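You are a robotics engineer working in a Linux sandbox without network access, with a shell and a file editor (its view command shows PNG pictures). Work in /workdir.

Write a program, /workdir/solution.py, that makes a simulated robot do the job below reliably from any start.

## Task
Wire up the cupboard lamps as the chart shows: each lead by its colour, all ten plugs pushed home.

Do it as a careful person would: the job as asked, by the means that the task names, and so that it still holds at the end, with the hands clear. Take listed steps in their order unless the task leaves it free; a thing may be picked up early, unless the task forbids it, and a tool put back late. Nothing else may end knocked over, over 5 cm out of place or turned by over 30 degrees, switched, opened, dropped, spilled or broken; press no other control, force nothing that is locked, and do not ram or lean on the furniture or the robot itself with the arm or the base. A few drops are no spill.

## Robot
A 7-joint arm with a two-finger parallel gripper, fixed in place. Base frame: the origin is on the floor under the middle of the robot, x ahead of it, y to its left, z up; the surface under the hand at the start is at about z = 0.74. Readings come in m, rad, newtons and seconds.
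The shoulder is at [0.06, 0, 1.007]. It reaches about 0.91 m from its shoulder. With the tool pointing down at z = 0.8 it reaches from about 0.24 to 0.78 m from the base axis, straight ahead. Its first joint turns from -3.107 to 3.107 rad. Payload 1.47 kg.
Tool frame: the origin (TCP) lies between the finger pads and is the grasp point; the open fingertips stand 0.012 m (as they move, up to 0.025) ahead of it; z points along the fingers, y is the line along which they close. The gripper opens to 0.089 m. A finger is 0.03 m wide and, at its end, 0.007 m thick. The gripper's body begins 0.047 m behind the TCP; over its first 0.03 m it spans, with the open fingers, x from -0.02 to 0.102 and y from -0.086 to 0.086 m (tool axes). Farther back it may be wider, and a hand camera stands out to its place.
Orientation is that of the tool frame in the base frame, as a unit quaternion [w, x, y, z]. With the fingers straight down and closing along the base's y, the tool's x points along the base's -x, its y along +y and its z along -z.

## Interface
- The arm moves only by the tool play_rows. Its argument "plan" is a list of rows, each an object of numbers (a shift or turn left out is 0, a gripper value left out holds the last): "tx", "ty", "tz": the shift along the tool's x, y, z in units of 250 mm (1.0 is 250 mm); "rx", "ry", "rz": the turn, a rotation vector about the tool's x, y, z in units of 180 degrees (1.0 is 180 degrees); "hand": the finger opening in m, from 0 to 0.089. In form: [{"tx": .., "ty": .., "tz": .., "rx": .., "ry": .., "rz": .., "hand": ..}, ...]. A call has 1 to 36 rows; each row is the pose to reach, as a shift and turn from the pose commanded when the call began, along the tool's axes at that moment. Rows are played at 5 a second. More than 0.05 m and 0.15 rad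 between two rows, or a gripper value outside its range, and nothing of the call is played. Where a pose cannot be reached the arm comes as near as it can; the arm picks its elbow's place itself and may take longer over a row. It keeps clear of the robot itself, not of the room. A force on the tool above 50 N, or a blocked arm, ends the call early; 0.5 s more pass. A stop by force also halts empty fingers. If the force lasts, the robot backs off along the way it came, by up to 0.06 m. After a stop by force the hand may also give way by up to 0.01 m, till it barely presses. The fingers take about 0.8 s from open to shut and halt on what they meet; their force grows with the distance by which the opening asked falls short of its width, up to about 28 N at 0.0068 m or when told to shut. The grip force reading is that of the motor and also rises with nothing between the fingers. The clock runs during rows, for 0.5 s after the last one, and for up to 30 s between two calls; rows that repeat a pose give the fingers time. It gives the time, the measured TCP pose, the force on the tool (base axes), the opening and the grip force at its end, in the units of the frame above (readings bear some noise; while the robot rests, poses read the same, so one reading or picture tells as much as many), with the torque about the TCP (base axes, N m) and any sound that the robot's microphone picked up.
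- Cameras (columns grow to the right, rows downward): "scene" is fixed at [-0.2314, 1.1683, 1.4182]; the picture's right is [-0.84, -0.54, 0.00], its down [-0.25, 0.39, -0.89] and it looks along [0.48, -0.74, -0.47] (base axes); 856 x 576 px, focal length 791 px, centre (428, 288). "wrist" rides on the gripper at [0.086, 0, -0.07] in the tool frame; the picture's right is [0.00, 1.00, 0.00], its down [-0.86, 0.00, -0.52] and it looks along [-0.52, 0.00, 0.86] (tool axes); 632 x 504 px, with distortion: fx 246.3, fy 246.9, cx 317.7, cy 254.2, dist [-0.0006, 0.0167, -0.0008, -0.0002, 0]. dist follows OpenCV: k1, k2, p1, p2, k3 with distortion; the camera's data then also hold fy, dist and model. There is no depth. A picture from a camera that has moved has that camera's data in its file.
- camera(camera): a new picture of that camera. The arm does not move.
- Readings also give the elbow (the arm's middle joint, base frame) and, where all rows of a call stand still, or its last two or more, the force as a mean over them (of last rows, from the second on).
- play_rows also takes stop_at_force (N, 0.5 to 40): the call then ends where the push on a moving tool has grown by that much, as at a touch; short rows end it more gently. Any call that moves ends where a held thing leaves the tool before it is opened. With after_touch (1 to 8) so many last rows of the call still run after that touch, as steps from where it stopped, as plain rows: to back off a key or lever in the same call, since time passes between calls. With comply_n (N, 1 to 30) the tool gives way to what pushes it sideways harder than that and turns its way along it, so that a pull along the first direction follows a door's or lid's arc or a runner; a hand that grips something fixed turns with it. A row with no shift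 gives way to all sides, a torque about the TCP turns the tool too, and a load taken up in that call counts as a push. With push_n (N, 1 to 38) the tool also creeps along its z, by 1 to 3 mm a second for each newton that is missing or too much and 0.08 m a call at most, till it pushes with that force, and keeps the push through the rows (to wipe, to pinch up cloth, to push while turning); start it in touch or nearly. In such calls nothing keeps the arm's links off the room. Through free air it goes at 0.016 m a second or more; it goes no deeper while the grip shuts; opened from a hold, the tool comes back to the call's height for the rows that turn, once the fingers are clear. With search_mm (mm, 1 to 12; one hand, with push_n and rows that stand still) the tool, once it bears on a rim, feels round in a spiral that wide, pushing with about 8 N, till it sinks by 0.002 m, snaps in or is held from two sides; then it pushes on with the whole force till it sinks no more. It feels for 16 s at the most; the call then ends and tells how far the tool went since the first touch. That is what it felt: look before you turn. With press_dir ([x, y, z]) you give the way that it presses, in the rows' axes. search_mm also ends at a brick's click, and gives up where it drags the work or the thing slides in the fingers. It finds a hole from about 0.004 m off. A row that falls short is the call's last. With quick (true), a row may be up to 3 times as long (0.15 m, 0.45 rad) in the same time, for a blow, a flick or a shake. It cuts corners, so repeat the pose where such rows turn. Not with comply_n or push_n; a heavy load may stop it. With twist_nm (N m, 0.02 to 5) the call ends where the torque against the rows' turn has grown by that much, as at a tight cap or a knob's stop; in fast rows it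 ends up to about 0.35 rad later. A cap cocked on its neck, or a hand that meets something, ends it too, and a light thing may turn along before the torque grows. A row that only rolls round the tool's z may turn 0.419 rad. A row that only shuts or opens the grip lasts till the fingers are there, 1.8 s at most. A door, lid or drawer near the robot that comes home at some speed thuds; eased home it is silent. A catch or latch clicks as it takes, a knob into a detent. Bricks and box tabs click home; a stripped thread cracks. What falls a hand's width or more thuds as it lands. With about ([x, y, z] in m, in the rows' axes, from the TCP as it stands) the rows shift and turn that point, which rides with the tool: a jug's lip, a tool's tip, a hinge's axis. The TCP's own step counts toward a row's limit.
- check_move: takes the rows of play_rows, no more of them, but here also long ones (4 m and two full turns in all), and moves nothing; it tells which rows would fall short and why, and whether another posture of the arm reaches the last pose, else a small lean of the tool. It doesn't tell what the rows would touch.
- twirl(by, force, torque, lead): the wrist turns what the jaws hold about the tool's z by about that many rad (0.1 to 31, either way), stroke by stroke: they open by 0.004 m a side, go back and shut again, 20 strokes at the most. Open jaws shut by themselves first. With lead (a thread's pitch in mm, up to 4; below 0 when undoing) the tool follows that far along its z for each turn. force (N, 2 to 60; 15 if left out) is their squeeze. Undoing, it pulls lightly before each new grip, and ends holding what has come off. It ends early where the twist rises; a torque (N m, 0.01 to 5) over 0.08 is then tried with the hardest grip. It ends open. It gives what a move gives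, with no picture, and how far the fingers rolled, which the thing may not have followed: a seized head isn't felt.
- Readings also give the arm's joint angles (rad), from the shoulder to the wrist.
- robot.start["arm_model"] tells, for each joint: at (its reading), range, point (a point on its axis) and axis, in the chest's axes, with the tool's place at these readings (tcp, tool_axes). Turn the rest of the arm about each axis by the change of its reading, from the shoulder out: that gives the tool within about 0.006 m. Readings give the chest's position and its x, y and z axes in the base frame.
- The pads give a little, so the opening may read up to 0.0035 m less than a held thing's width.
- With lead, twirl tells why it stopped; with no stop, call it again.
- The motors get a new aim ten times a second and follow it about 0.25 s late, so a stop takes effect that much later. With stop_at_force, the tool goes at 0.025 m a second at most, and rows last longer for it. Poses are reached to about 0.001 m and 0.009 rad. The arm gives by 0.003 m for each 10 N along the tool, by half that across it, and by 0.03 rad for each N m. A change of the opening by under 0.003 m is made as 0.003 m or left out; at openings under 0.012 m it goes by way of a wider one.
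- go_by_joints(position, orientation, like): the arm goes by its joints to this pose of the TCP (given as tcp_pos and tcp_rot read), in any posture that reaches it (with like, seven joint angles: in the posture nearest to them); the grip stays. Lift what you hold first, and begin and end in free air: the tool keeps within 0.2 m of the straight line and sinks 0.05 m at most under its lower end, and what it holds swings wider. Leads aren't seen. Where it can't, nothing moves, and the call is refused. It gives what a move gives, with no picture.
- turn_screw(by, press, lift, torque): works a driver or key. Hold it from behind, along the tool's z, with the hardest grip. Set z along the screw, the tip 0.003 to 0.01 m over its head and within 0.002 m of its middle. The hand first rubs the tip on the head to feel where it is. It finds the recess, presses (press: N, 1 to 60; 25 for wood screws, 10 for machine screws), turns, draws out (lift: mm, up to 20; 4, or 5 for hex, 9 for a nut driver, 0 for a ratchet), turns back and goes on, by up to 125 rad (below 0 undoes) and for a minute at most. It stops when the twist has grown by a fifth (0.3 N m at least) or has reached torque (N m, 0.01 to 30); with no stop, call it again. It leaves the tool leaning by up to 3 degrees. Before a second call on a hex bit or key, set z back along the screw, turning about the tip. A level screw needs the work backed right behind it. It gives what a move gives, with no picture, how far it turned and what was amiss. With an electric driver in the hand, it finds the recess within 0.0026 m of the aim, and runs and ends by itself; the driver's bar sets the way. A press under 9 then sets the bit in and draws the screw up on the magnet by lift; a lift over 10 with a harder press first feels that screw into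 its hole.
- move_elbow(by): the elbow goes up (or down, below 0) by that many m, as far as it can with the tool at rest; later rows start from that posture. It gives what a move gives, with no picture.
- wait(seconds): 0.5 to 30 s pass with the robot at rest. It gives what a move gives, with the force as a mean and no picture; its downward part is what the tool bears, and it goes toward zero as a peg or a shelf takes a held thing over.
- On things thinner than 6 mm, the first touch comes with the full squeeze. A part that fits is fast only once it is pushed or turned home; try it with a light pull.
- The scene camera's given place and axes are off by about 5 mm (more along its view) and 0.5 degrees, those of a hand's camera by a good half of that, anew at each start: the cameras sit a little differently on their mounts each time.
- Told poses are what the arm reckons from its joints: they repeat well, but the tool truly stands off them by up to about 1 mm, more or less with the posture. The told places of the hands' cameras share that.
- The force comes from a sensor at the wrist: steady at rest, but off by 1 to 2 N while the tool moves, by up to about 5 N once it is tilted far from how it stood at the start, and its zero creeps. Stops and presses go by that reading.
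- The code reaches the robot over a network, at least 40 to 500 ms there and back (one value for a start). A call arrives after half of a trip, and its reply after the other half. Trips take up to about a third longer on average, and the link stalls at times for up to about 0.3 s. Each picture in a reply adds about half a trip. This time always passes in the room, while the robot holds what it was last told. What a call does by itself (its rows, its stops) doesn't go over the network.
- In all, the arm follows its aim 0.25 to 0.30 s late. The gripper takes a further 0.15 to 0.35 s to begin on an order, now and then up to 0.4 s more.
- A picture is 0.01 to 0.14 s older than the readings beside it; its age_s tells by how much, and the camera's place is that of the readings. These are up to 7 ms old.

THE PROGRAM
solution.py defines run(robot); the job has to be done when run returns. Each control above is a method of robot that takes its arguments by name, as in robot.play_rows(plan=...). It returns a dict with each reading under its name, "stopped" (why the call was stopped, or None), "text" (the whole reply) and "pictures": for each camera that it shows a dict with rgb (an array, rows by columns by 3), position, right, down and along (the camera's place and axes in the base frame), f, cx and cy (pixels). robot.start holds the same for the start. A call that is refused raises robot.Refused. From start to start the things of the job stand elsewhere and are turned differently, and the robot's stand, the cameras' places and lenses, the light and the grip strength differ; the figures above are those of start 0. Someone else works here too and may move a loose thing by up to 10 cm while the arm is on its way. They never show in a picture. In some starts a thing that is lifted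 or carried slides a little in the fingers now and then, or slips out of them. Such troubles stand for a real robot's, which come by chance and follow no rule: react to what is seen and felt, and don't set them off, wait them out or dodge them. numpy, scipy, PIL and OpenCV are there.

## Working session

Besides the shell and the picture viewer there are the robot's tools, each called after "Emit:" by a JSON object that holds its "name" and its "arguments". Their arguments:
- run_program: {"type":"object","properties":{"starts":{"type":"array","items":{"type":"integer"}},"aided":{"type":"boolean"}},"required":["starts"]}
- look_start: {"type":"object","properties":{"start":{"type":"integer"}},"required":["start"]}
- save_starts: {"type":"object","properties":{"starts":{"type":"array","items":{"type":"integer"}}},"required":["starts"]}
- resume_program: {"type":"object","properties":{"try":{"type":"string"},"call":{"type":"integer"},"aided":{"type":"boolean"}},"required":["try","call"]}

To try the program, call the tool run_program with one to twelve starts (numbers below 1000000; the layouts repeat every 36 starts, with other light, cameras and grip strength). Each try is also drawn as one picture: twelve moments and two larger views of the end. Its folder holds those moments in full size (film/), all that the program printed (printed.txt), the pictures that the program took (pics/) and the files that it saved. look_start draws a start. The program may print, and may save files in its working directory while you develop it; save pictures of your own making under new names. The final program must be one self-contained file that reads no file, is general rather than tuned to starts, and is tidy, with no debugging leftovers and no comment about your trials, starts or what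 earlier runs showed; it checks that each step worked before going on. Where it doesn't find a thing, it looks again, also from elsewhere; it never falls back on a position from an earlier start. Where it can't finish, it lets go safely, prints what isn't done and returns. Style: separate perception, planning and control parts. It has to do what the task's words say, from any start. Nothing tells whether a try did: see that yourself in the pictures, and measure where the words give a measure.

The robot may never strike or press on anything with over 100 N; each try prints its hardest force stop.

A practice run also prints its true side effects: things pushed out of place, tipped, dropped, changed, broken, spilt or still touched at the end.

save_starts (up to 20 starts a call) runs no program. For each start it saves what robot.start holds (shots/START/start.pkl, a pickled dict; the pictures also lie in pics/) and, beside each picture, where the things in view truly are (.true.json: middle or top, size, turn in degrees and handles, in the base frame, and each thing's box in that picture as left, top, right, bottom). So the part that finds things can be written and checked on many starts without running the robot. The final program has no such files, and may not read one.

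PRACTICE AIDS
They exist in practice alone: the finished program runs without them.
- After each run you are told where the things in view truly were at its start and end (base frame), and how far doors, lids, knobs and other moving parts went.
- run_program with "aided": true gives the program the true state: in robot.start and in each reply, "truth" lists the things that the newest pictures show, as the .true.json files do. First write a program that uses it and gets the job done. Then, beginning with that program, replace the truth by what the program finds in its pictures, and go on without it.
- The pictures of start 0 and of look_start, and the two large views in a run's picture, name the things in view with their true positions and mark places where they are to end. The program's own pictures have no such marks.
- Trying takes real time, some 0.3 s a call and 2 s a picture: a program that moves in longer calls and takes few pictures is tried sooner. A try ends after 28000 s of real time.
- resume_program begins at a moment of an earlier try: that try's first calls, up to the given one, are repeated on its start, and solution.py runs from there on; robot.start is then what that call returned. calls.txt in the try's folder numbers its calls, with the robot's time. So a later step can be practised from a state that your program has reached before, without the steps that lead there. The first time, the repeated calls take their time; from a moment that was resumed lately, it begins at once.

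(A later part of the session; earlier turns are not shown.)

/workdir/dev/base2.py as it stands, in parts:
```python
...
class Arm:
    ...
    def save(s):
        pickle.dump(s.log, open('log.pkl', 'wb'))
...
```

View /workdir/v/c175107.png

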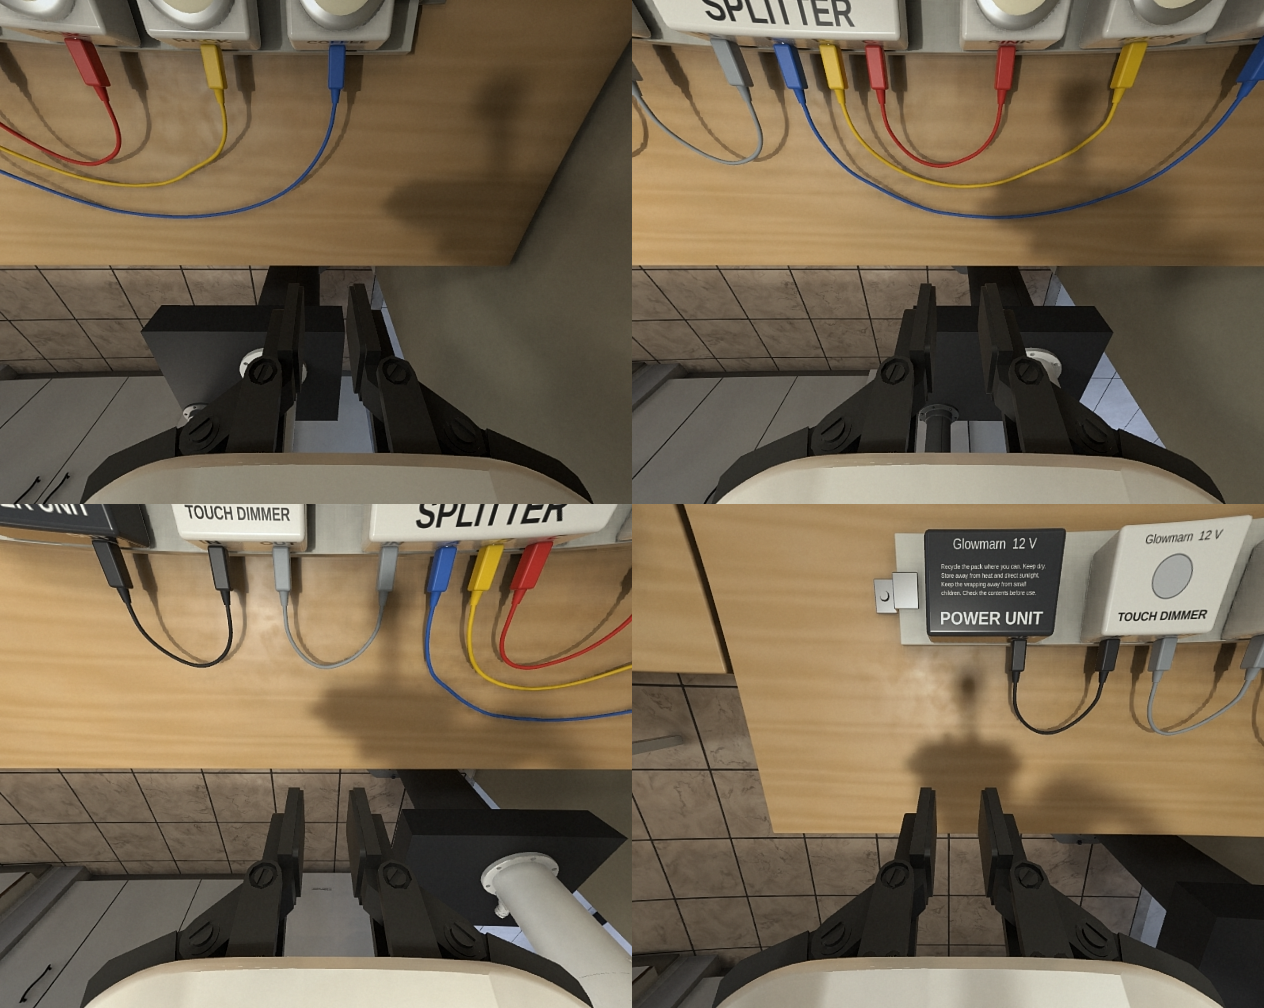

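View /workdir/v/c367529.png

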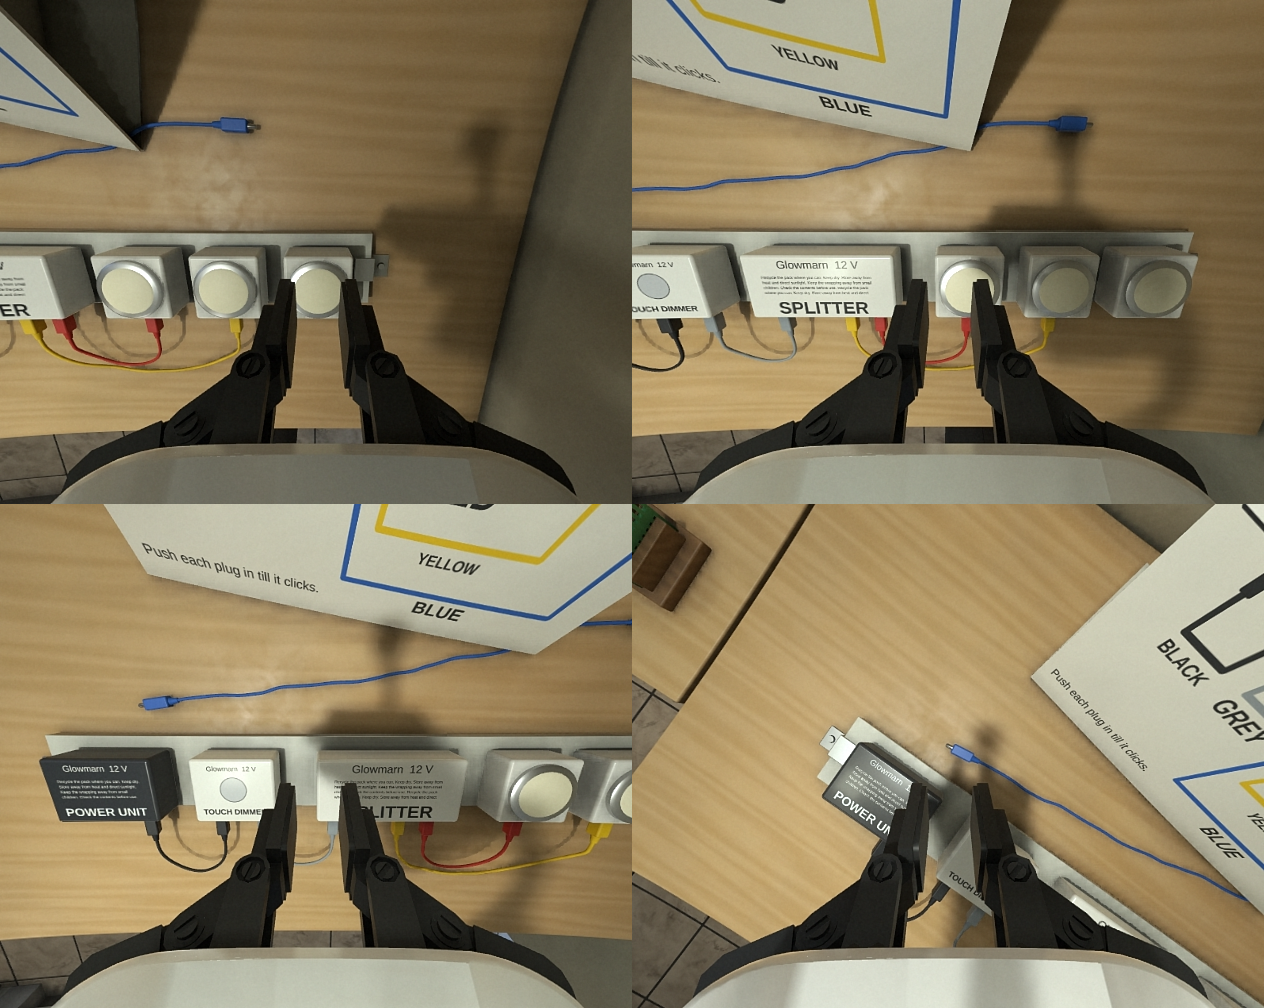

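Emit:
{"name": "run_program", "arguments": {"starts": [257769,989848,307275,574655,222753,665051], "aided": false}}

```text
start 257769: the program ran to its end; ended at 786 s after 490 calls; force stops 0; side effects: none; picture: runs/051_start257769/film.png
truly, at the start (base frame, m): black lead middle [0.511, 0.33, 0.743]; black plug middle [0.465, 0.421, 0.746], turned -62.0 degrees; black plug middle [0.557, 0.239, 0.746], turned -62.0 degrees; grey lead middle [0.57, 0.426, 0.743]; grey plug middle [0.55, 0.525, 0.746], turned -79.0 degrees; grey plug middle [0.59, 0.326, 0.746], turned -81.0 degrees; red lead middle [0.567, 0.045, 0.743]; red plug middle [0.56, 0.157, 0.746], turned -92.0 degrees; red plug middle [0.573, -0.067, 0.746], turned -88.0 degrees; yellow lead middle [0.54, -0.024, 0.743]; yellow plug middle [0.496, 0.157, 0.746], turned -168.0 degrees; yellow plug middle [0.584, -0.205, 0.746], turned -155.0 degrees; blue lead middle [0.782, 0.083, 0.742]; blue plug middle [0.757, 0.353, 0.746], turned -163.0 degrees; blue plug middle [0.808, -0.188, 0.746], turned -136.0 degrees
truly, at the end (base frame, m): black lead middle [0.561, 0.398, 0.769]; black plug middle [0.616, 0.441, 0.776], turned 137.0 degrees; black plug middle [0.616, 0.356, 0.776], turned 178.0 degrees; grey lead middle [0.561, 0.264, 0.768]; grey plug middle [0.616, 0.221, 0.776], turned -126.0 degrees; grey plug middle [0.616, 0.306, 0.776], turned -89.0 degrees; red lead middle [0.558, 0.054, 0.766]; red plug middle [0.615, 0.106, 0.776], turned -2.0 degrees; red plug middle [0.616, 0.001, 0.776], turned 77.0 degrees; yellow lead middle [0.54, 0.025, 0.758]; yellow plug middle [0.616, 0.141, 0.776], turned -41.0 degrees; yellow plug middle [0.616, -0.099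, 0.776], turned -90.0 degrees; blue lead middle [0.511, -0.009, 0.754]; blue plug middle [0.615, -0.199, 0.775], turned 90.0 degrees; blue plug middle [0.616, 0.176, 0.776], turned 91.0 degrees
All ten plugs are home.

start 989848: the program ran to its end; ended at 821 s after 499 calls; force stops 0; side effects: none; picture: runs/051_start989848/film.png
truly, at the start (base frame, m): black lead middle [0.442, 0.497, 0.743]; black plug middle [0.434, 0.599, 0.746], turned -85.0 degrees; black plug middle [0.449, 0.396, 0.746], turned -84.0 degrees; grey lead middle [0.341, 0.55, 0.743]; grey plug middle [0.327, 0.651, 0.746], turned -83.0 degrees; grey plug middle [0.354, 0.45, 0.746], turned -85.0 degrees; red lead middle [0.448, 0.181, 0.743]; red plug middle [0.43, 0.292, 0.746], turned -86.0 degrees; red plug middle [0.466, 0.071, 0.746], turned -82.0 degrees; yellow lead middle [0.366, 0.203, 0.743]; yellow plug middle [0.397, 0.388, 0.746], turned 176.0 degrees; yellow plug middle [0.336, 0.019, 0.746], turned -169.0 degrees; blue lead middle [0.694, 0.306, 0.742]; blue plug middle [0.679, 0.578, 0.746], turned -165.0 degrees; blue plug middle [0.71, 0.035, 0.746], turned -138.0 degrees
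truly, at the end (base frame, m): black lead middle [0.46, 0.548, 0.771]; black plug middle [0.515, 0.591, 0.776], turned 133.0 degrees; black plug middle [0.515, 0.506, 0.776], turned 72.0 degrees; grey lead middle [0.461, 0.414, 0.768]; grey plug middle [0.516, 0.456, 0.776], turned -14.0 degrees; grey plug middle [0.516, 0.371, 0.776], turned -87.0 degrees; red lead middle [0.458, 0.204, 0.766]; red plug middle [0.516, 0.151, 0.776], turned -59.0 degrees; red plug middle [0.516, 0.256, 0.776], turned 132.0 degrees; yellow lead middle [0.44, 0.175, 0.757]; yellow plug middle [0.515, 0.291, 0.775], turned 0.0 degrees; yellow plug middle [0.516, 0.051, 0.776], turned -90.0 degrees; blue lead middle [0.411, 0.14, 0.755]; blue plug middle [0.516, -0.049, 0.776], turned 90.0 degrees; blue plug middle [0.516, 0.326, 0.776], turned 172.0 degrees
All ten plugs are home.

start 307275: the program ran to its end; ended at 790 s after 552 calls; force stops 0; side effects: none; picture: runs/051_start307275/film.png
truly, at the start (base frame, m): black lead middle [0.348, 0.331, 0.743]; black plug middle [0.398, 0.42, 0.746], turned -119.0 degrees; black plug middle [0.298, 0.243, 0.746], turned -118.0 degrees; grey lead middle [0.335, 0.418, 0.743]; grey plug middle [0.368, 0.514, 0.746], turned -109.0 degrees; grey plug middle [0.302, 0.321, 0.746], turned -111.0 degrees; red lead middle [0.352, 0.022, 0.743]; red plug middle [0.298, 0.119, 0.746], turned -66.0 degrees; red plug middle [0.407, -0.076, 0.746], turned -62.0 degrees; yellow lead middle [0.439, -0.092, 0.743]; yellow plug middle [0.423, 0.094, 0.746], turned -177.0 degrees; yellow plug middle [0.455, -0.279, 0.746], turned -163.0 degrees; blue lead middle [0.651, 0.169, 0.742]; blue plug middle [0.676, 0.439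, 0.746], turned -173.0 degrees; blue plug middle [0.626, -0.102, 0.746], turned -147.0 degrees
truly, at the end (base frame, m): black lead middle [0.411, 0.398, 0.769]; black plug middle [0.466, 0.441, 0.776], turned 142.0 degrees; black plug middle [0.465, 0.356, 0.776], turned 6.0 degrees; grey lead middle [0.411, 0.264, 0.768]; grey plug middle [0.466, 0.221, 0.776], turned 130.0 degrees; grey plug middle [0.466, 0.306, 0.776], turned 16.0 degrees; red lead middle [0.409, 0.053, 0.767]; red plug middle [0.466, 0.001, 0.776], turned 168.0 degrees; red plug middle [0.466, 0.106, 0.776], turned 97.0 degrees; yellow lead middle [0.39, 0.023, 0.758]; yellow plug middle [0.466, -0.099, 0.776], turned 90.0 degrees; yellow plug middle [0.465, 0.141, 0.776], turned 160.0 degrees; blue lead middle [0.361, -0.01, 0.754]; blue plug middle [0.466, -0.199, 0.776], turned 90.0 degrees; blue plug middle [0.465, 0.176, 0.775], turned -173.0 degrees; basket divider middle [0.585, 0.834, 0.809], turned -90.0 degrees
Setback with blue: the plug did not go all the way into splitter A.
All ten plugs are home.

start 574655: the program ran to its end; ended at 788 s after 490 calls; force stops 0; side effects: none; picture: runs/051_start574655/film.png
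truly, at the start (base frame, m): black lead middle [0.431, 0.527, 0.743]; black plug middle [0.432, 0.629, 0.746], turned -89.0 degrees; black plug middle [0.43, 0.425, 0.746], turned -89.0 degrees; grey lead middle [0.475, 0.596, 0.743]; grey plug middle [0.459, 0.696, 0.746], turned -81.0 degrees; grey plug middle [0.492, 0.495, 0.746], turned -83.0 degrees; red lead middle [0.444, 0.147, 0.743]; red plug middle [0.443, 0.259, 0.746], turned -95.0 degrees; red plug middle [0.445, 0.035, 0.746], turned -91.0 degrees; yellow lead middle [0.367, 0.168, 0.743]; yellow plug middle [0.393, 0.353, 0.746], turned 178.0 degrees; yellow plug middle [0.342, -0.017, 0.746], turned -168.0 degrees; blue lead middle [0.656, 0.339, 0.742]; blue plug middle [0.648, 0.611, 0.746], turned -166.0 degrees; blue plug middle [0.664, 0.068, 0.746], turned -140.0 degrees
truly, at the end (base frame, m): black lead middle [0.46, 0.549, 0.771]; black plug middle [0.515, 0.506, 0.776], turned -124.0 degrees; black plug middle [0.516, 0.591, 0.776], turned -90.0 degrees; grey lead middle [0.46, 0.415, 0.77]; grey plug middle [0.516, 0.456, 0.776], turned -74.0 degrees; grey plug middle [0.515, 0.371, 0.776], turned 119.0 degrees; red lead middle [0.458, 0.204, 0.766]; red plug middle [0.516, 0.151, 0.776], turned 48.0 degrees; red plug middle [0.516, 0.256, 0.776], turned 146.0 degrees; yellow lead middle [0.44, 0.175, 0.758]; yellow plug middle [0.516, 0.291, 0.776], turned -87.0 degrees; yellow plug middle [0.516, 0.051, 0.776], turned -90.0 degrees; blue lead middle [0.411, 0.14, 0.755]; blue plug middle [0.516, -0.049, 0.776], turned 90.0 degrees; blue plug middle [0.516, 0.326, 0.776], turned 144.0 degrees
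All ten plugs are home.

start 222753: the program ran to its end; ended at 743 s after 497 calls; force stops 0; side effects: none; picture: runs/051_start222753/film.png
truly, at the start (base frame, m): black lead middle [0.438, 0.47, 0.743]; black plug middle [0.442, 0.572, 0.746], turned -91.0 degrees; black plug middle [0.433, 0.369, 0.746], turned -91.0 degrees; grey lead middle [0.5, 0.514, 0.743]; grey plug middle [0.494, 0.615, 0.746], turned -87.0 degrees; grey plug middle [0.505, 0.412, 0.746], turned -90.0 degrees; red lead middle [0.384, 0.143, 0.743]; red plug middle [0.345, 0.248, 0.746], turned 166.0 degrees; red plug middle [0.415, 0.036, 0.746], turned 89.0 degrees; yellow lead middle [0.426, -0.02, 0.743]; yellow plug middle [0.483, 0.158, 0.746], turned 148.0 degrees; yellow plug middle [0.365, -0.197, 0.746], turned 156.0 degrees; blue lead middle [0.692, 0.244, 0.742]; blue plug middle [0.701, 0.516, 0.746], turned -170.0 degrees; blue plug middle [0.682, -0.027, 0.746], turned -143.0 degrees
truly, at the end (base frame, m): black lead middle [0.461, 0.449, 0.768]; black plug middle [0.516, 0.406, 0.776], turned 128.0 degrees; black plug middle [0.515, 0.491, 0.776], turned 126.0 degrees; grey lead middle [0.461, 0.314, 0.768]; grey plug middle [0.516, 0.271, 0.776], turned -66.0 degrees; grey plug middle [0.516, 0.356, 0.776], turned 78.0 degrees; red lead middle [0.458, 0.103, 0.767]; red plug middle [0.516, 0.156, 0.776], turned -55.0 degrees; red plug middle [0.516, 0.051, 0.776], turned -67.0 degrees; yellow lead middle [0.44, 0.075, 0.759]; yellow plug middle [0.516, -0.049, 0.776], turned 90.0 degrees; yellow plug middle [0.516, 0.191, 0.776], turned 90.0 degrees; blue lead middle [0.411, 0.04, 0.755]; blue plug middle [0.516, -0.149,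 0.776], turned 90.0 degrees; blue plug middle [0.516, 0.226, 0.776], turned 117.0 degrees; basket divider middle [0.635, 0.884, 0.809], turned -90.0 degrees
All ten plugs are home.

start 665051: the program ran to its end; ended at 756 s after 492 calls; force stops 0; side effects: none; picture: runs/051_start665051/film.png
truly, at the start (base frame, m): black lead middle [0.431, 0.527, 0.743]; black plug middle [0.432, 0.629, 0.746], turned -89.0 degrees; black plug middle [0.43, 0.425, 0.746], turned -89.0 degrees; grey lead middle [0.475, 0.596, 0.743]; grey plug middle [0.459, 0.696, 0.746], turned -81.0 degrees; grey plug middle [0.492, 0.495, 0.746], turned -83.0 degrees; red lead middle [0.444, 0.147, 0.743]; red plug middle [0.443, 0.259, 0.746], turned -95.0 degrees; red plug middle [0.445, 0.035, 0.746], turned -91.0 degrees; yellow lead middle [0.367, 0.168, 0.743]; yellow plug middle [0.393, 0.353, 0.746], turned 178.0 degrees; yellow plug middle [0.342, -0.017, 0.746], turned -168.0 degrees; blue lead middle [0.656, 0.339, 0.742]
truly, at the end (base frame, m): black lead middle [0.46, 0.549, 0.771]; black plug middle [0.516, 0.506, 0.776], turned 68.0 degrees; black plug middle [0.516, 0.591, 0.776], turned -90.0 degrees; grey lead middle [0.46, 0.414, 0.77]; grey plug middle [0.516, 0.456, 0.776], turned 79.0 degrees; grey plug middle [0.515, 0.371, 0.776], turned 132.0 degrees; red lead middle [0.458, 0.204, 0.766]; red plug middle [0.516, 0.151, 0.776], turned -106.0 degrees; red plug middle [0.516, 0.256, 0.776], turned 99.0 degrees; yellow lead middle [0.44, 0.175, 0.758]; yellow plug middle [0.516, 0.291, 0.776], turned -101.0 degrees; yellow plug middle [0.516, 0.051, 0.776], turned -90.0 degrees; blue lead middle [0.411, 0.14, 0.755];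 blue plug middle [0.516, -0.049, 0.776], turned 90.0 degrees; blue plug middle [0.516, 0.326, 0.776], turned 166.0 degrees
All ten plugs are home.
```

```bash
cd /workdir && cmp solution.py dev/bak/solution_final2.py && cmp solution.py runs/051_start665051/solution.py && echo same; python3 - <<'E'
from PIL import Image, ImageDraw
import glob
runs=[f'runs/050_start{s}' for s in (367529, 640955, 62037, 175107, 580862, 287533)]+[f'runs/051_start{s}' for s in (257769, 989848, 307275, 574655, 222753, 665051)]
for part in (0,1):
    W=Image.new('RGB',(4*428,3*288))
    for i,r in enumerate(runs[part*6:part*6+6]):
        fs=sorted(glob.glob(r+'/film/*.png'))
        for j,f in enumerate((fs[0],fs[-1])):
            im=Image.open(f).convert('RGB').resize((428,288))
            ImageDraw.Draw(im).text((4,4),r.split('start')[-1]+(' end' if j else ' start'),fill='white')
            W.paste(im,(((i%2)*2+j)*428,(i//2)*288))
    W.save(f'v/ends{part}.png')
E
for f in dev/x[1-69].py dev/y[1-4].py; do echo "== $f $(wc -l <$f)"; head -2 $f | cut -c1-160; done
```

```text
same
== dev/x1.py 19
def run(robot):
    job = resumed_job(robot); arm, hand, b = job.arm, job.hand, job.bench
== dev/x2.py 40
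def run(robot):
    job = resumed_job(robot); arm, hand, b = job.arm, job.hand, job.bench
== dev/x3.py 12
def run(robot):
    job = Job(robot); eyes, hand, arm, b = job.eyes, job.hand, job.arm, job.bench
== dev/x4.py 7
def report(job, tag):
    arm, b = job.arm, job.bench
== dev/x5.py 7
def run(robot):
    job = resumed_job(robot); arm, hand, b = job.arm, job.hand, job.bench
== dev/x6.py 21
_sf = Arm.steady_force
def _sf2(self):
== dev/x9.py 8
def run(robot):
    job = Job(robot); eyes, arm = job.eyes, job.arm
== dev/y1.py 28
def run(robot):
    job = resumed_job(robot); arm, eyes, b = job.arm, job.eyes, job.bench
== dev/y2.py 17
def run(robot):
    job = resumed_job(robot); arm, eyes, b = job.arm, job.eyes, job.bench
== dev/y3.py 18
def run(robot):
    job = resumed_job(robot); arm, eyes, b, hand = job.arm, job.eyes, job.bench, job.hand
== dev/y4.py 32
def run(robot):
    job = resumed_job(robot); arm, eyes, b, hand = job.arm, job.eyes, job.bench, job.hand
```

View /workdir/v/ends0.png

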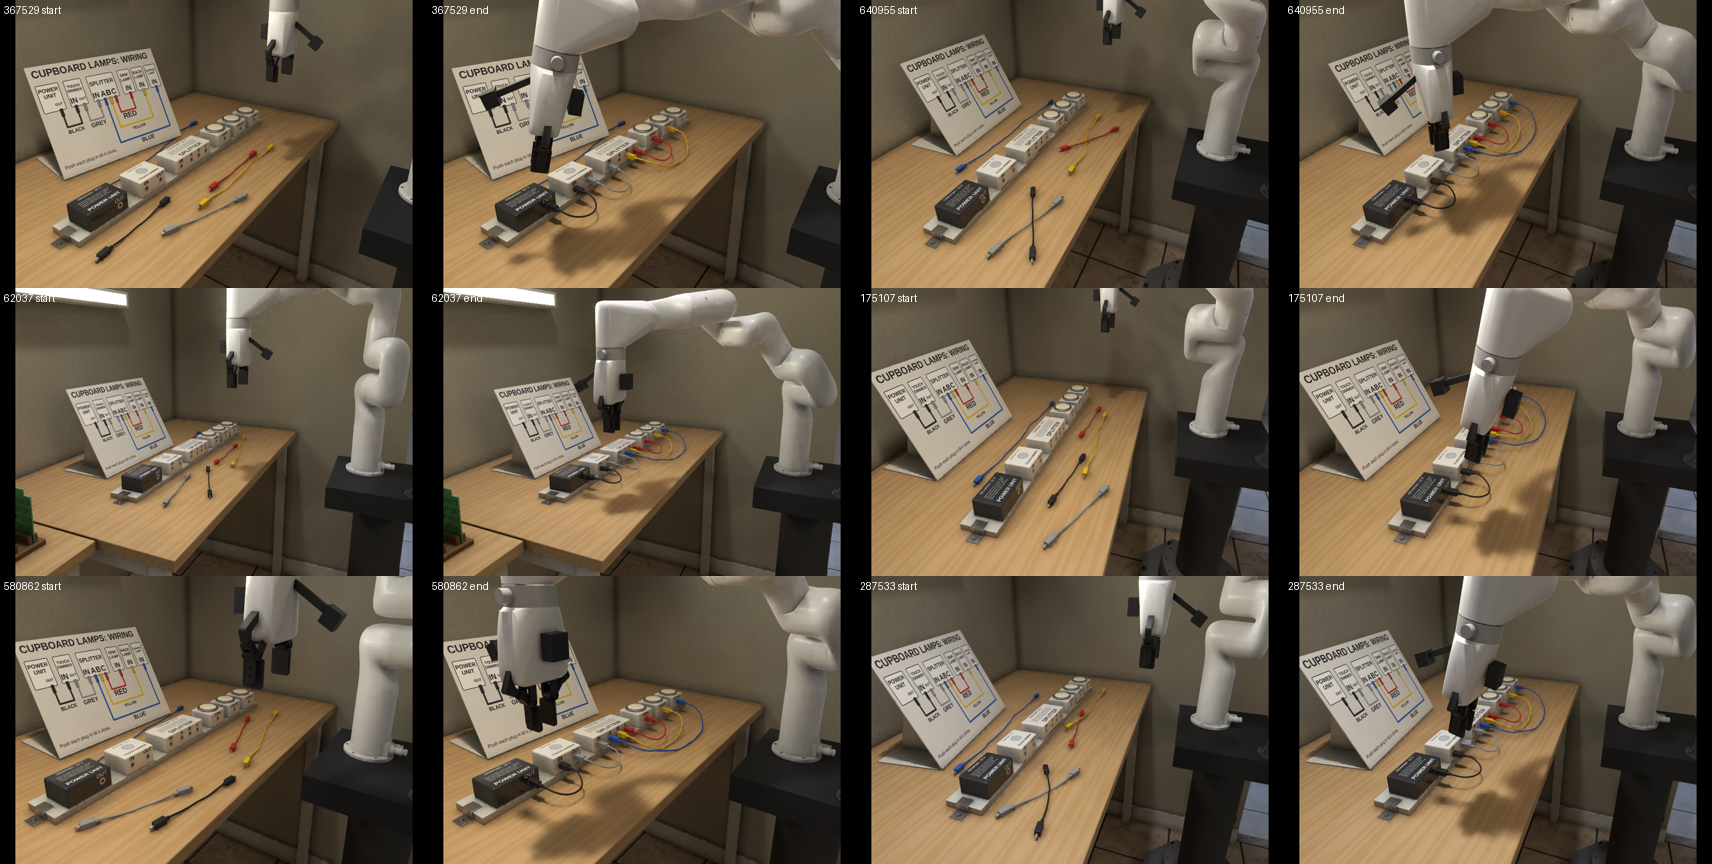

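View /workdir/v/ends1.png

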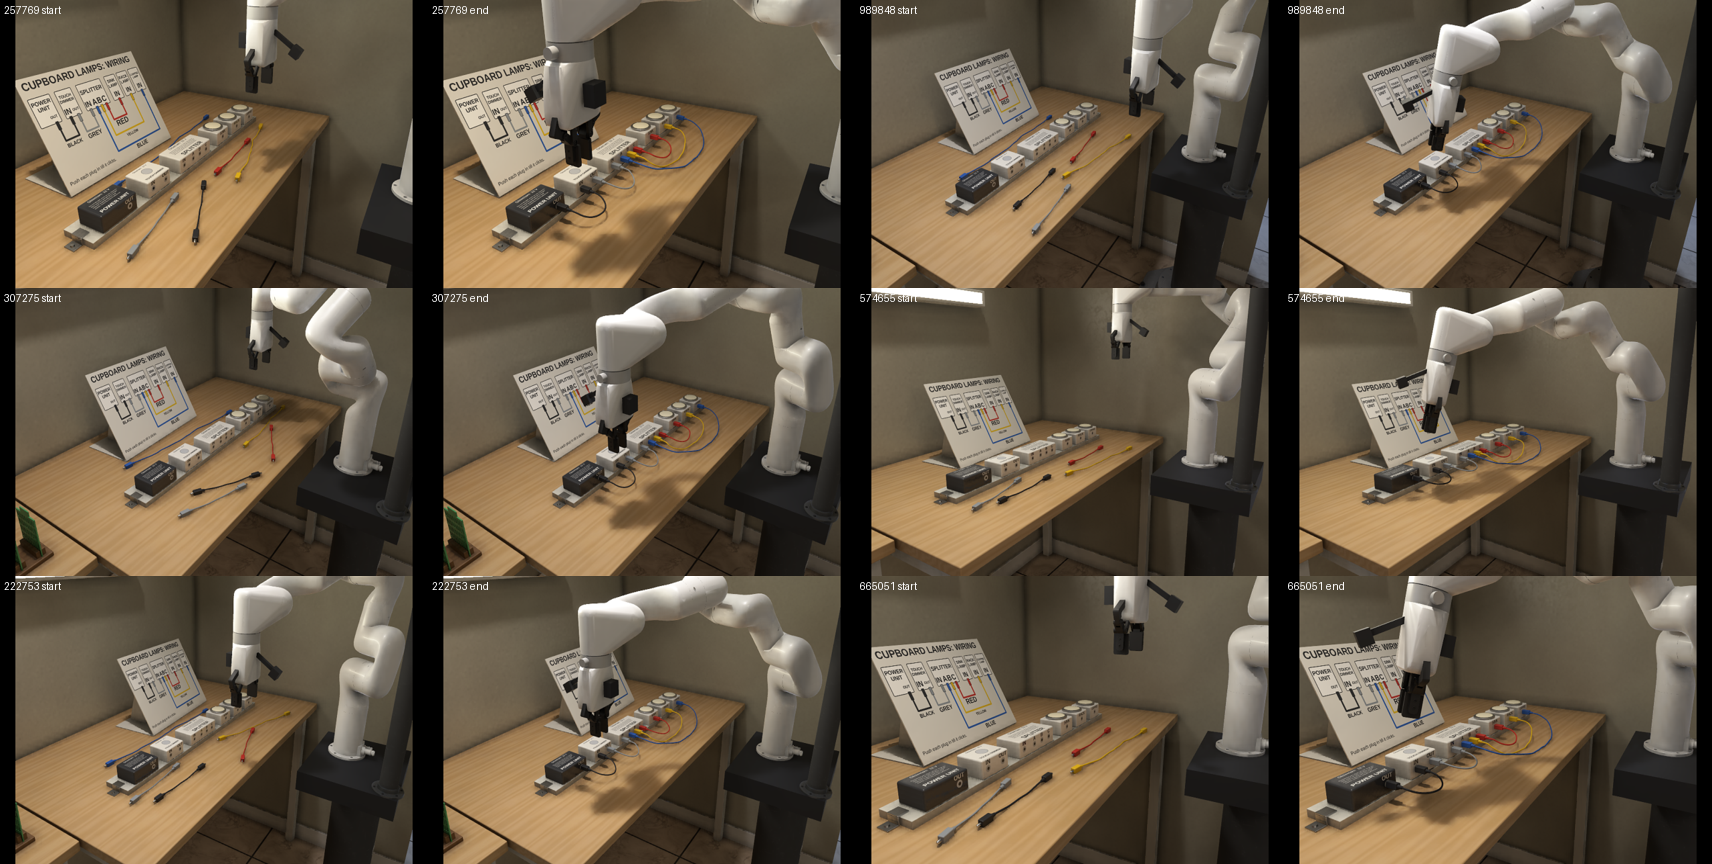

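```bash
cd /workdir && for f in dev/x1.py dev/x2.py dev/x3.py dev/x5.py dev/y1.py dev/y2.py dev/y3.py dev/y4.py dev/state.py; do echo "== $f"; cut -c1-230 $f; done; grep -l "quick" -r dev runs/*/solution.py 2>/dev/null | head; ls runs | tr '\n' ' '
```

```text
== dev/x1.py
def run(robot):
    job = resumed_job(robot); arm, hand, b = job.arm, job.hand, job.bench
    hand.held = grasp_pose(level_frame(0, 0, TABLE_Z + PLUG_HALF, 0), 0, 0, 0.001)[1]; hand.colour = 'grey'
    seat = b.seat('dimmer OUT')
    def tool(back, y=0, z=0): return seat.offset((-back, y / 1000, z / 1000)) @ hand.held.inverse()
    def rep(tag):
        f = seat.inverse() @ hand.plug_frame(); tip = f.out([PLUG_TIP - PLUG_FRONT, 0, 0])
        dlog('*', tag, 'tip', np.round(f.out([PLUG_TIP, 0, 0]) * 1000 - [14, 0, 0], 1), 'rot', np.round(np.degrees(Rotation.from_matrix(f.R).as_rotvec()), 1), 'F', arm.force, [l[:200] for l in arm.reply['text'].split('\n') if l.st
    arm.move(tool(STANDOFF), speed=0.05)
    for k, (y, z) in enumerate([(0, 0), (0, -3), (0, 3), (3, 0), (-3, 0), (2.5, -2.5), (0, 4.5)]):
        arm.move(tool(0.0125, y, z), speed=0.02); rep('start %s %s' % (y, z))
        t0 = arm.reply['clock']
        opts = dict(push_n=8, search_mm=6, press_dir=[1, 0, 0])
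        if k % 2: opts['about'] = hand.held.out([PLUG_TIP, 0, 0]).tolist()
        arm._take(robot.play_rows(plan=[{'tx': 0}] * 3, **opts)); arm.aim = arm.pose
        rep('searched %.1fs' % (arm.reply['clock'] - t0))
        if k < 2: dlog('*', arm.reply['text'][-500:].replace('\n', ' | '))
        arm.move(arm.aim.shifted(-seat.R[:, 0] * 0.009), speed=0.015); arm.move(tool(STANDOFF), speed=0.02)
        job.eyes.snap()
== dev/x2.py
def run(robot):
    job = resumed_job(robot); arm, hand, b = job.arm, job.hand, job.bench
    hand.held = grasp_pose(level_frame(0, 0, TABLE_Z + PLUG_HALF, 0), 0, 0, 0.001)[1]; hand.colour = 'grey'
    seat = b.seat('dimmer OUT')
    def tool(back, y=0, z=0): return seat.offset((-back, y / 1000, z / 1000)) @ hand.held.inverse()
    def rep(tag):
        f = seat.inverse() @ hand.plug_frame()
        dlog('*', tag, 'tip', np.round(f.out([PLUG_TIP, 0, 0]) * 1000 - [14, 0, 0], 1), 'rot', np.round(np.degrees(Rotation.from_matrix(f.R).as_rotvec()), 1), 'F', np.round(arm.force - rest, 1), 'M', arm.reply['moment'], 'aim', np
    def servo(target, most=0.0015):
        f = (arm.force - rest) @ seat.R
        shift = np.r_[np.clip(0.0006 * (target + f[0]), -most, most), np.clip(0.00025 * f[1:], -0.001, 0.001)]
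        want = (seat @ hand.held.inverse()).R
        rv = 0.6 * turn_between(arm.pose.R, want)
        tip = hand.held.out([PLUG_TIP, 0, 0])
        aim = arm.aim.offset(tip, rv).offset(-tip).shifted(seat.R @ shift)
        arm._play([aim], free=False)
    arm.move(tool(STANDOFF), speed=0.05); rest = arm.force
    for k, (y, z) in enumerate([(0, 0), (0, -2), (2.5, 0), (0, 3), (-4, 0)]):
        arm.move(tool(0.012, y, z), speed=0.02); rest = arm.force; rep('start %s %s' % (y, z))
        for i in range(9):
            servo(5); rep('  in')
        for i in range(14):
            servo(-15); rep('  out')
            if hand.depth(seat) < 0: break
        arm.aim = arm.pose
    arm.move(tool(0.012, 0, 0), speed=0.02)
    for i in range(30):
        servo(40, 0.0015); rep('  push')
        if arm.heard('snap') or (arm.force - rest)[0] < -36: break
    for i in range(4):
        servo(30, 0.0015); rep('  more')
    for i in range(40):
        servo(-30, 0.002); rep('  pull')
        if hand.depth(seat) < 0: break
    arm.aim = arm.pose
    job.eyes.snap()
    arm.move(tool(0.012, 0, 0), speed=0.02); rep('comply')
    for d in (0.004, -0.004, -0.01):
        arm.move(tool(d, 0, 0), speed=0.005, comply_n=2, free=False); rep('comply')
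    job.eyes.snap()
== dev/x3.py
def run(robot):
    job = Job(robot); eyes, hand, arm, b = job.eyes, job.hand, job.arm, job.bench
    eyes.survey(); job.wiring = eyes.read_chart()
    back = eyes.map_back()
    plugs = find_plugs(back, Counter(blue=2))
    dlog('chart', _fmt(b.chart), [b.chart.into(p.frame.p) for p in plugs])
    for eye in ((0.30, -0.03, 0.14), (0.18, -0.08, 0.14)):
        eyes.look(b.chart.out(eye), b.chart.out([0.2, 0, 0]))
    plug = max(plugs, key=lambda p: b.chart.into(p.frame.p)[0])
    grasp = hand.approach(plug, plugs, job.wiring['blue'])
    hand.grip(grasp)
    dlog('held', hand.held.p, Rotation.from_matrix(hand.held.R).as_rotvec())
== dev/x5.py
def run(robot):
    job = resumed_job(robot); arm, hand, b = job.arm, job.hand, job.bench
    C = b.chart; s = arm.aim
    def at(x, y, z): return Frame(C.out([x, y, z]), s.R)
    job.eyes.snap()
    for p in [(0.15, -0.035, 0.05), (0.19, -0.03, 0.055), (0.22, -0.025, 0.06), (0.257, -0.021, 0.065), (0.30, -0.021, 0.10)]:
        arm.move(at(*p), speed=0.02); report(job, 'p'); job.eyes.snap()
== dev/y1.py
def run(robot):
    job = resumed_job(robot); arm, eyes, b = job.arm, job.eyes, job.bench
    kin = arm.kinematics
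    C = b.chart = level_frame(0.6823, 0.325, 0.74, np.radians(-99.0)); along = 0.132; half = 0.21
    def tr():
        t = arm.robot.truth or []; t = t['things'] if isinstance(t, dict) else t
        return [(x['name'][:4], np.round(C.into(x['centre']) * 1000).astype(int).tolist()[:2]) for x in t if 'chart' in x['name'] or x['name'] == 'blue plug']
    def closed(x, y, z):
        return C.offset((x, y, z)) @ Frame(np.array([0, 0, fingertip_z(0)]), FINGERS_DOWN).inverse()
    pts = [(along - r * np.cos(a), -r * np.sin(a)) for r, a in ((0.11, 0.14), (0.085, 0.35), (0.065, 0.8), (0.055, 1.4), (0.055, 2.0))]
    eyes.travel(closed(*pts[0], 0.06)); arm.grip(0.0)
    arm.move(closed(*pts[0], 0.001), speed=0.025, stop_at_force=4)
    arm.move(*[closed(*p, 0.001) for p in pts[1:]], speed=0.025, stop_at_force=8)
    arm.move(closed(*pts[-1], 0.1), speed=0.08)
    def scrape(x, w, phi, z, y=-0.001):
        f = C.offset((x, y, z), UP * (phi - np.pi / 2))
        return f @ Frame(np.array([-0.015, w / 2, fingertip_z(w)]), FINGERS_DOWN).inverse()
    phi = np.radians(14); w = 0.089; x0 = half + 0.002 - w * np.cos(phi)
    dlog('* travel', eyes.travel(scrape(x0, w, phi, 0.1, -0.03)))
    arm.grip(w); eyes.snap(); dlog('*', tr())
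    arm.move(scrape(x0, w, phi, 0.03, -0.003), speed=0.05, stop_at_force=5); eyes.snap()
    arm.move(scrape(x0, w, phi, 0.001), speed=0.015, stop_at_force=4, free=False); eyes.snap()
    for i, w in enumerate(np.arange(0.084, 0.003, -0.005)):
        arm.move(scrape(half - w * np.cos(phi), w, phi, 0.001), hand=w, free=False, speed=0.025)
        dlog('* w', w, arm.width, arm.reply['finger_force'], arm.force)
        if i % 3 == 1: eyes.snap()
    eyes.snap()
    eyes.watch_chart(); dlog('*', tr())
== dev/y2.py
def run(robot):
    job = resumed_job(robot); arm, eyes, b = job.arm, job.eyes, job.bench
    kin = arm.kinematics
    C = b.chart = level_frame(0.6823, 0.325, 0.74, np.radians(-99.0)); along = 0.132; half = 0.21
    def tr():
        t = arm.robot.truth or []; t = t['things'] if isinstance(t, dict) else t
        return [(x['name'][:4], np.round(C.into(x['centre']) * 1000).astype(int).tolist()[:2]) for x in t if 'chart' in x['name'] or x['name'] == 'blue plug']
    def closed(x, y, z):
        return C.offset((x, y, z)) @ Frame(np.array([0, 0, fingertip_z(0)]), FINGERS_DOWN).inverse()
    pts = [(along - r * np.cos(a), -r * np.sin(a)) for r, a in ((0.11, 0.14), (0.085, 0.35), (0.065, 0.8), (0.055, 1.4), (0.06, 2.2))]
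    pts += [(half + 0.02, -0.02), (half + 0.1, 0.0)]
    eyes.travel(closed(*pts[0], 0.06)); arm.grip(0.0)
    arm.move(closed(*pts[0], 0.001), speed=0.025, stop_at_force=6)
    arm.move(*[closed(*p, 0.001) for p in pts[1:]], speed=0.025, stop_at_force=8)
    arm.move(closed(*pts[-1], 0.1), speed=0.08)
    view = eyes.look(C.out([0.2, -0.06, 0.17]), C.out([0.22, 0, 0]), [heading(C.R[:, 1])]); dlog('*', tr())
    eyes.watch_chart(); dlog('*', tr())
== dev/y3.py
def run(robot):
    job = resumed_job(robot); arm, eyes, b, hand = job.arm, job.eyes, job.bench, job.hand
    kin = arm.kinematics
    C = b.chart = level_frame(0.6823, 0.325, 0.74, np.radians(-99.0)); along = 0.134; half = 0.21
    def tr():
        t = arm.robot.truth or []; t = t['things'] if isinstance(t, dict) else t
        return [(x['name'][:4], np.round(C.into(x['centre']) * 1000).astype(int).tolist()[:2]) for x in t if 'chart' in x['name'] or x['name'] == 'blue plug']
    plug = Plug('blue', Frame(np.array([0.62, 0.443, 0.7464]), turn([0, 0, np.radians(-99 + 196)])), 0.9)
    grasp = hand.approach(plug, [], ['splitter A', 'coffee lamp'])
    hand.grip(grasp); hand.lift()
    L = np.linalg.norm((grasp.tool @ hand.held).p - C.out([along, 0, 0.006])); dlog('* L', L)
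    def at(x, y, z, yaw): return C.offset((x, y, z), (0, 0, yaw)) @ hand.held.inverse()
    way = [at(along - 0.6 * L, -0.08, 0.55 * L, np.pi), at(along, -0.08, 0.75 * L, np.pi / 2), at(along + 0.6 * L, -0.03, 0.55 * L, 0), at(along + 0.93 * L, 0, 0.05, 0), at(along + L, 0.0, 0.015, 0)]
    dlog('* reach', [kin.solve(p) is not None for p in way], [round(clearance([p], b.boxes()), 3) for p in way])
    hand.carry(*way)
    hand.put_down(at(along + L, 0, PLUG_HALF, 0))
    view = eyes.look(C.out([0.24, -0.03, 0.2]), C.out([0.22, 0, 0]), [heading(C.R[:, 1])]); dlog('*', tr())
    eyes.watch_chart(); dlog('*', tr())
== dev/y4.py
def run(robot):
    job = resumed_job(robot); arm, eyes, b, hand = job.arm, job.eyes, job.bench, job.hand
    kin = arm.kinematics
    C = b.chart = level_frame(0.6823, 0.325, 0.74, np.radians(-99.0))
    K = C.offset((0.205, -0.009, 0), UP * np.radians(-2))  # corner
    def tr():
        t = arm.robot.truth or []; t = t['things'] if isinstance(t, dict) else t
        return [(x['name'][:4], np.round(C.into(x['centre']) * 1000).astype(int).tolist()[:2], x.get('turn')) for x in t if 'chart' in x['name'] or x['name'] == 'blue plug']
    def pin(x, y, z, w, skew=0.15):
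        """outer fingertip at x,y,z"""
        roll = np.arcsin(0.009 / (w + 0.007))
        f = K.offset((x, y, z), UP * (np.pi / 2 - skew)).offset(rotvec=(roll, 0, 0))
        return f @ Frame(np.array([0, w / 2 + 0.007, fingertip_z(w)]), FINGERS_DOWN).inverse()
    w = 0.022; x = 0.042; y = -0.027
    eyes.travel(pin(x, y, 0.06, w)); eyes.snap()
    arm.move(pin(x, y, 0.012, w), speed=0.05)
    rest = arm.force
    arm.move(pin(x, y, 0.0, w), speed=0.008, stop_at_force=6, free=False)
    z = K.into(arm.aim.out([0, w / 2 + 0.007, fingertip_z(w)]))[2]; dlog('* z', z, arm.force - rest)
    def go(x, y, w, hand=None):
        nonlocal z
        z += np.clip(0.0003 * ((arm.force - rest)[2] - 11), -0.0015, 0.0015)
        arm.move(pin(x, y, z, w), speed=0.02, hand=hand, free=False)
        dlog('* go', x, y, z, 'w', arm.width, arm.reply['finger_force'], (arm.force - rest) @ K.R)
    go(x, y, w); go(x, y, w); eyes.snap()
    for y in (-0.018, -0.011): go(x, y, w)
    eyes.snap()
    for i, w in enumerate(np.arange(0.026, 0.086, 0.005)):
        go(x, y, w, w)
        if i % 3 == 2: eyes.snap(); eyes.watch_chart(); dlog('*', tr())
    arm.move(arm.aim.shifted(UP * 0.06), speed=0.05); eyes.snap()
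    view = eyes.look(C.out([0.24, -0.03, 0.2]), C.out([0.22, 0, 0]), [heading(C.R[:, 1])]); dlog('*', tr())
== dev/state.py

def resumed_job(robot, plugged=()):
    robot.start = dict(robot.start); robot.start.update({'arm_model': {'at': [-0.61069, -0.23073, 0.19391, 2.19911, 0.04782, 1.1692, 2.7009], 'range': [[-3.05433, 3.05433], [-2.02458, 2.05949], [-3.05433, 3.05433], [-0.05236, 3.15
    job = Job(robot); b = job.bench
    b.rail = Frame(*map(np.array, [[0.6305017167437222, 0.4905999868541575, 0.74], [[-0.0005946160584536719, 0.9999998232158559, 0.0], [-0.9999998232158559, -0.0005946160584536719, 0.0], [0.0, 0.0, 1.0]]])); b.chart = Frame(*map(n
    job.eyes.mount = np.array([-0.0024805667617139827, -0.001874647944339149, -0.0061951437679226284, 0.0012856616117453766, -0.004362130864935391, 0.005144072951020283])
    job.wiring = {'black': ['power unit OUT', 'dimmer IN'], 'grey': ['dimmer OUT', 'splitter IN'], 'red': ['splitter C', 'sink lamp'], 'yellow': ['splitter B', 'rack lamp'], 'blue': ['splitter A', 'coffee lamp']}
    for c in plugged:
        for s in job.wiring.get(c, [c]): b.plugged[s] = [k for k, v in job.wiring.items() if s in v][0]
    return job
003_start0 004_start0 005_start0 006_start0 006_start1 006_start11 006_start21 006_start27 006_start5 009_start0 010_start0 010_start1 010_start11 010_start21 010_start27 010_start5 011_start0 011_start21 011_start5 012_start0 013_start0 014_start0 014_start1 014_start2 014_start3 014_start4 014_start6 014_start7 014_start8 015_start10 015_start11 015_start12 015_start13 015_start2 015_start6 015_start7 015_start9 016_start5 017_start24 017_start32 017_start5 018_start5 019_start5 020_start32 021_start32 022_start32 023_start32 024_start5 025_start24 026_start24 027_start24 027_start32 027_start5 028_start5 030_start24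 030_start32 030_start5 031_start24 032_start32 032_start41 032_start60 033_start41 033_start68 033_start77 033_start96 034_start218 034_start227 034_start230 034_start231 034_start232 034_start233 035_start234 035_start235 035_start236 035_start237 035_start238 035_start239 036_start241 036_start242 036_start243 036_start244 036_start245 036_start246 037_start247 037_start249 037_start250 037_start251 037_start275 038_start240 038_start254 038_start283 038_start286 038_start311 038_start347 039_start104 039_start113 039_start41 039_start68 040_start41 040_start60 040_start68 041_start68 042_start68 043_start68 044_start68 045_start68 046_start365 046_start384 047_start103588 047_start235651 047_start621458 047_start652697 047_start653616 047_start869939 048_start345806 048_start376880 048_start495677 048_start572194 048_start710717 048_start732639 049_start41 049_start60 049_start68 050_start175107 050_start287533 050_start367529 050_start580862 050_start62037 050_start640955 051_start222753 051_start257769 051_start307275 051_start574655 051_start665051 051_start989848 
```

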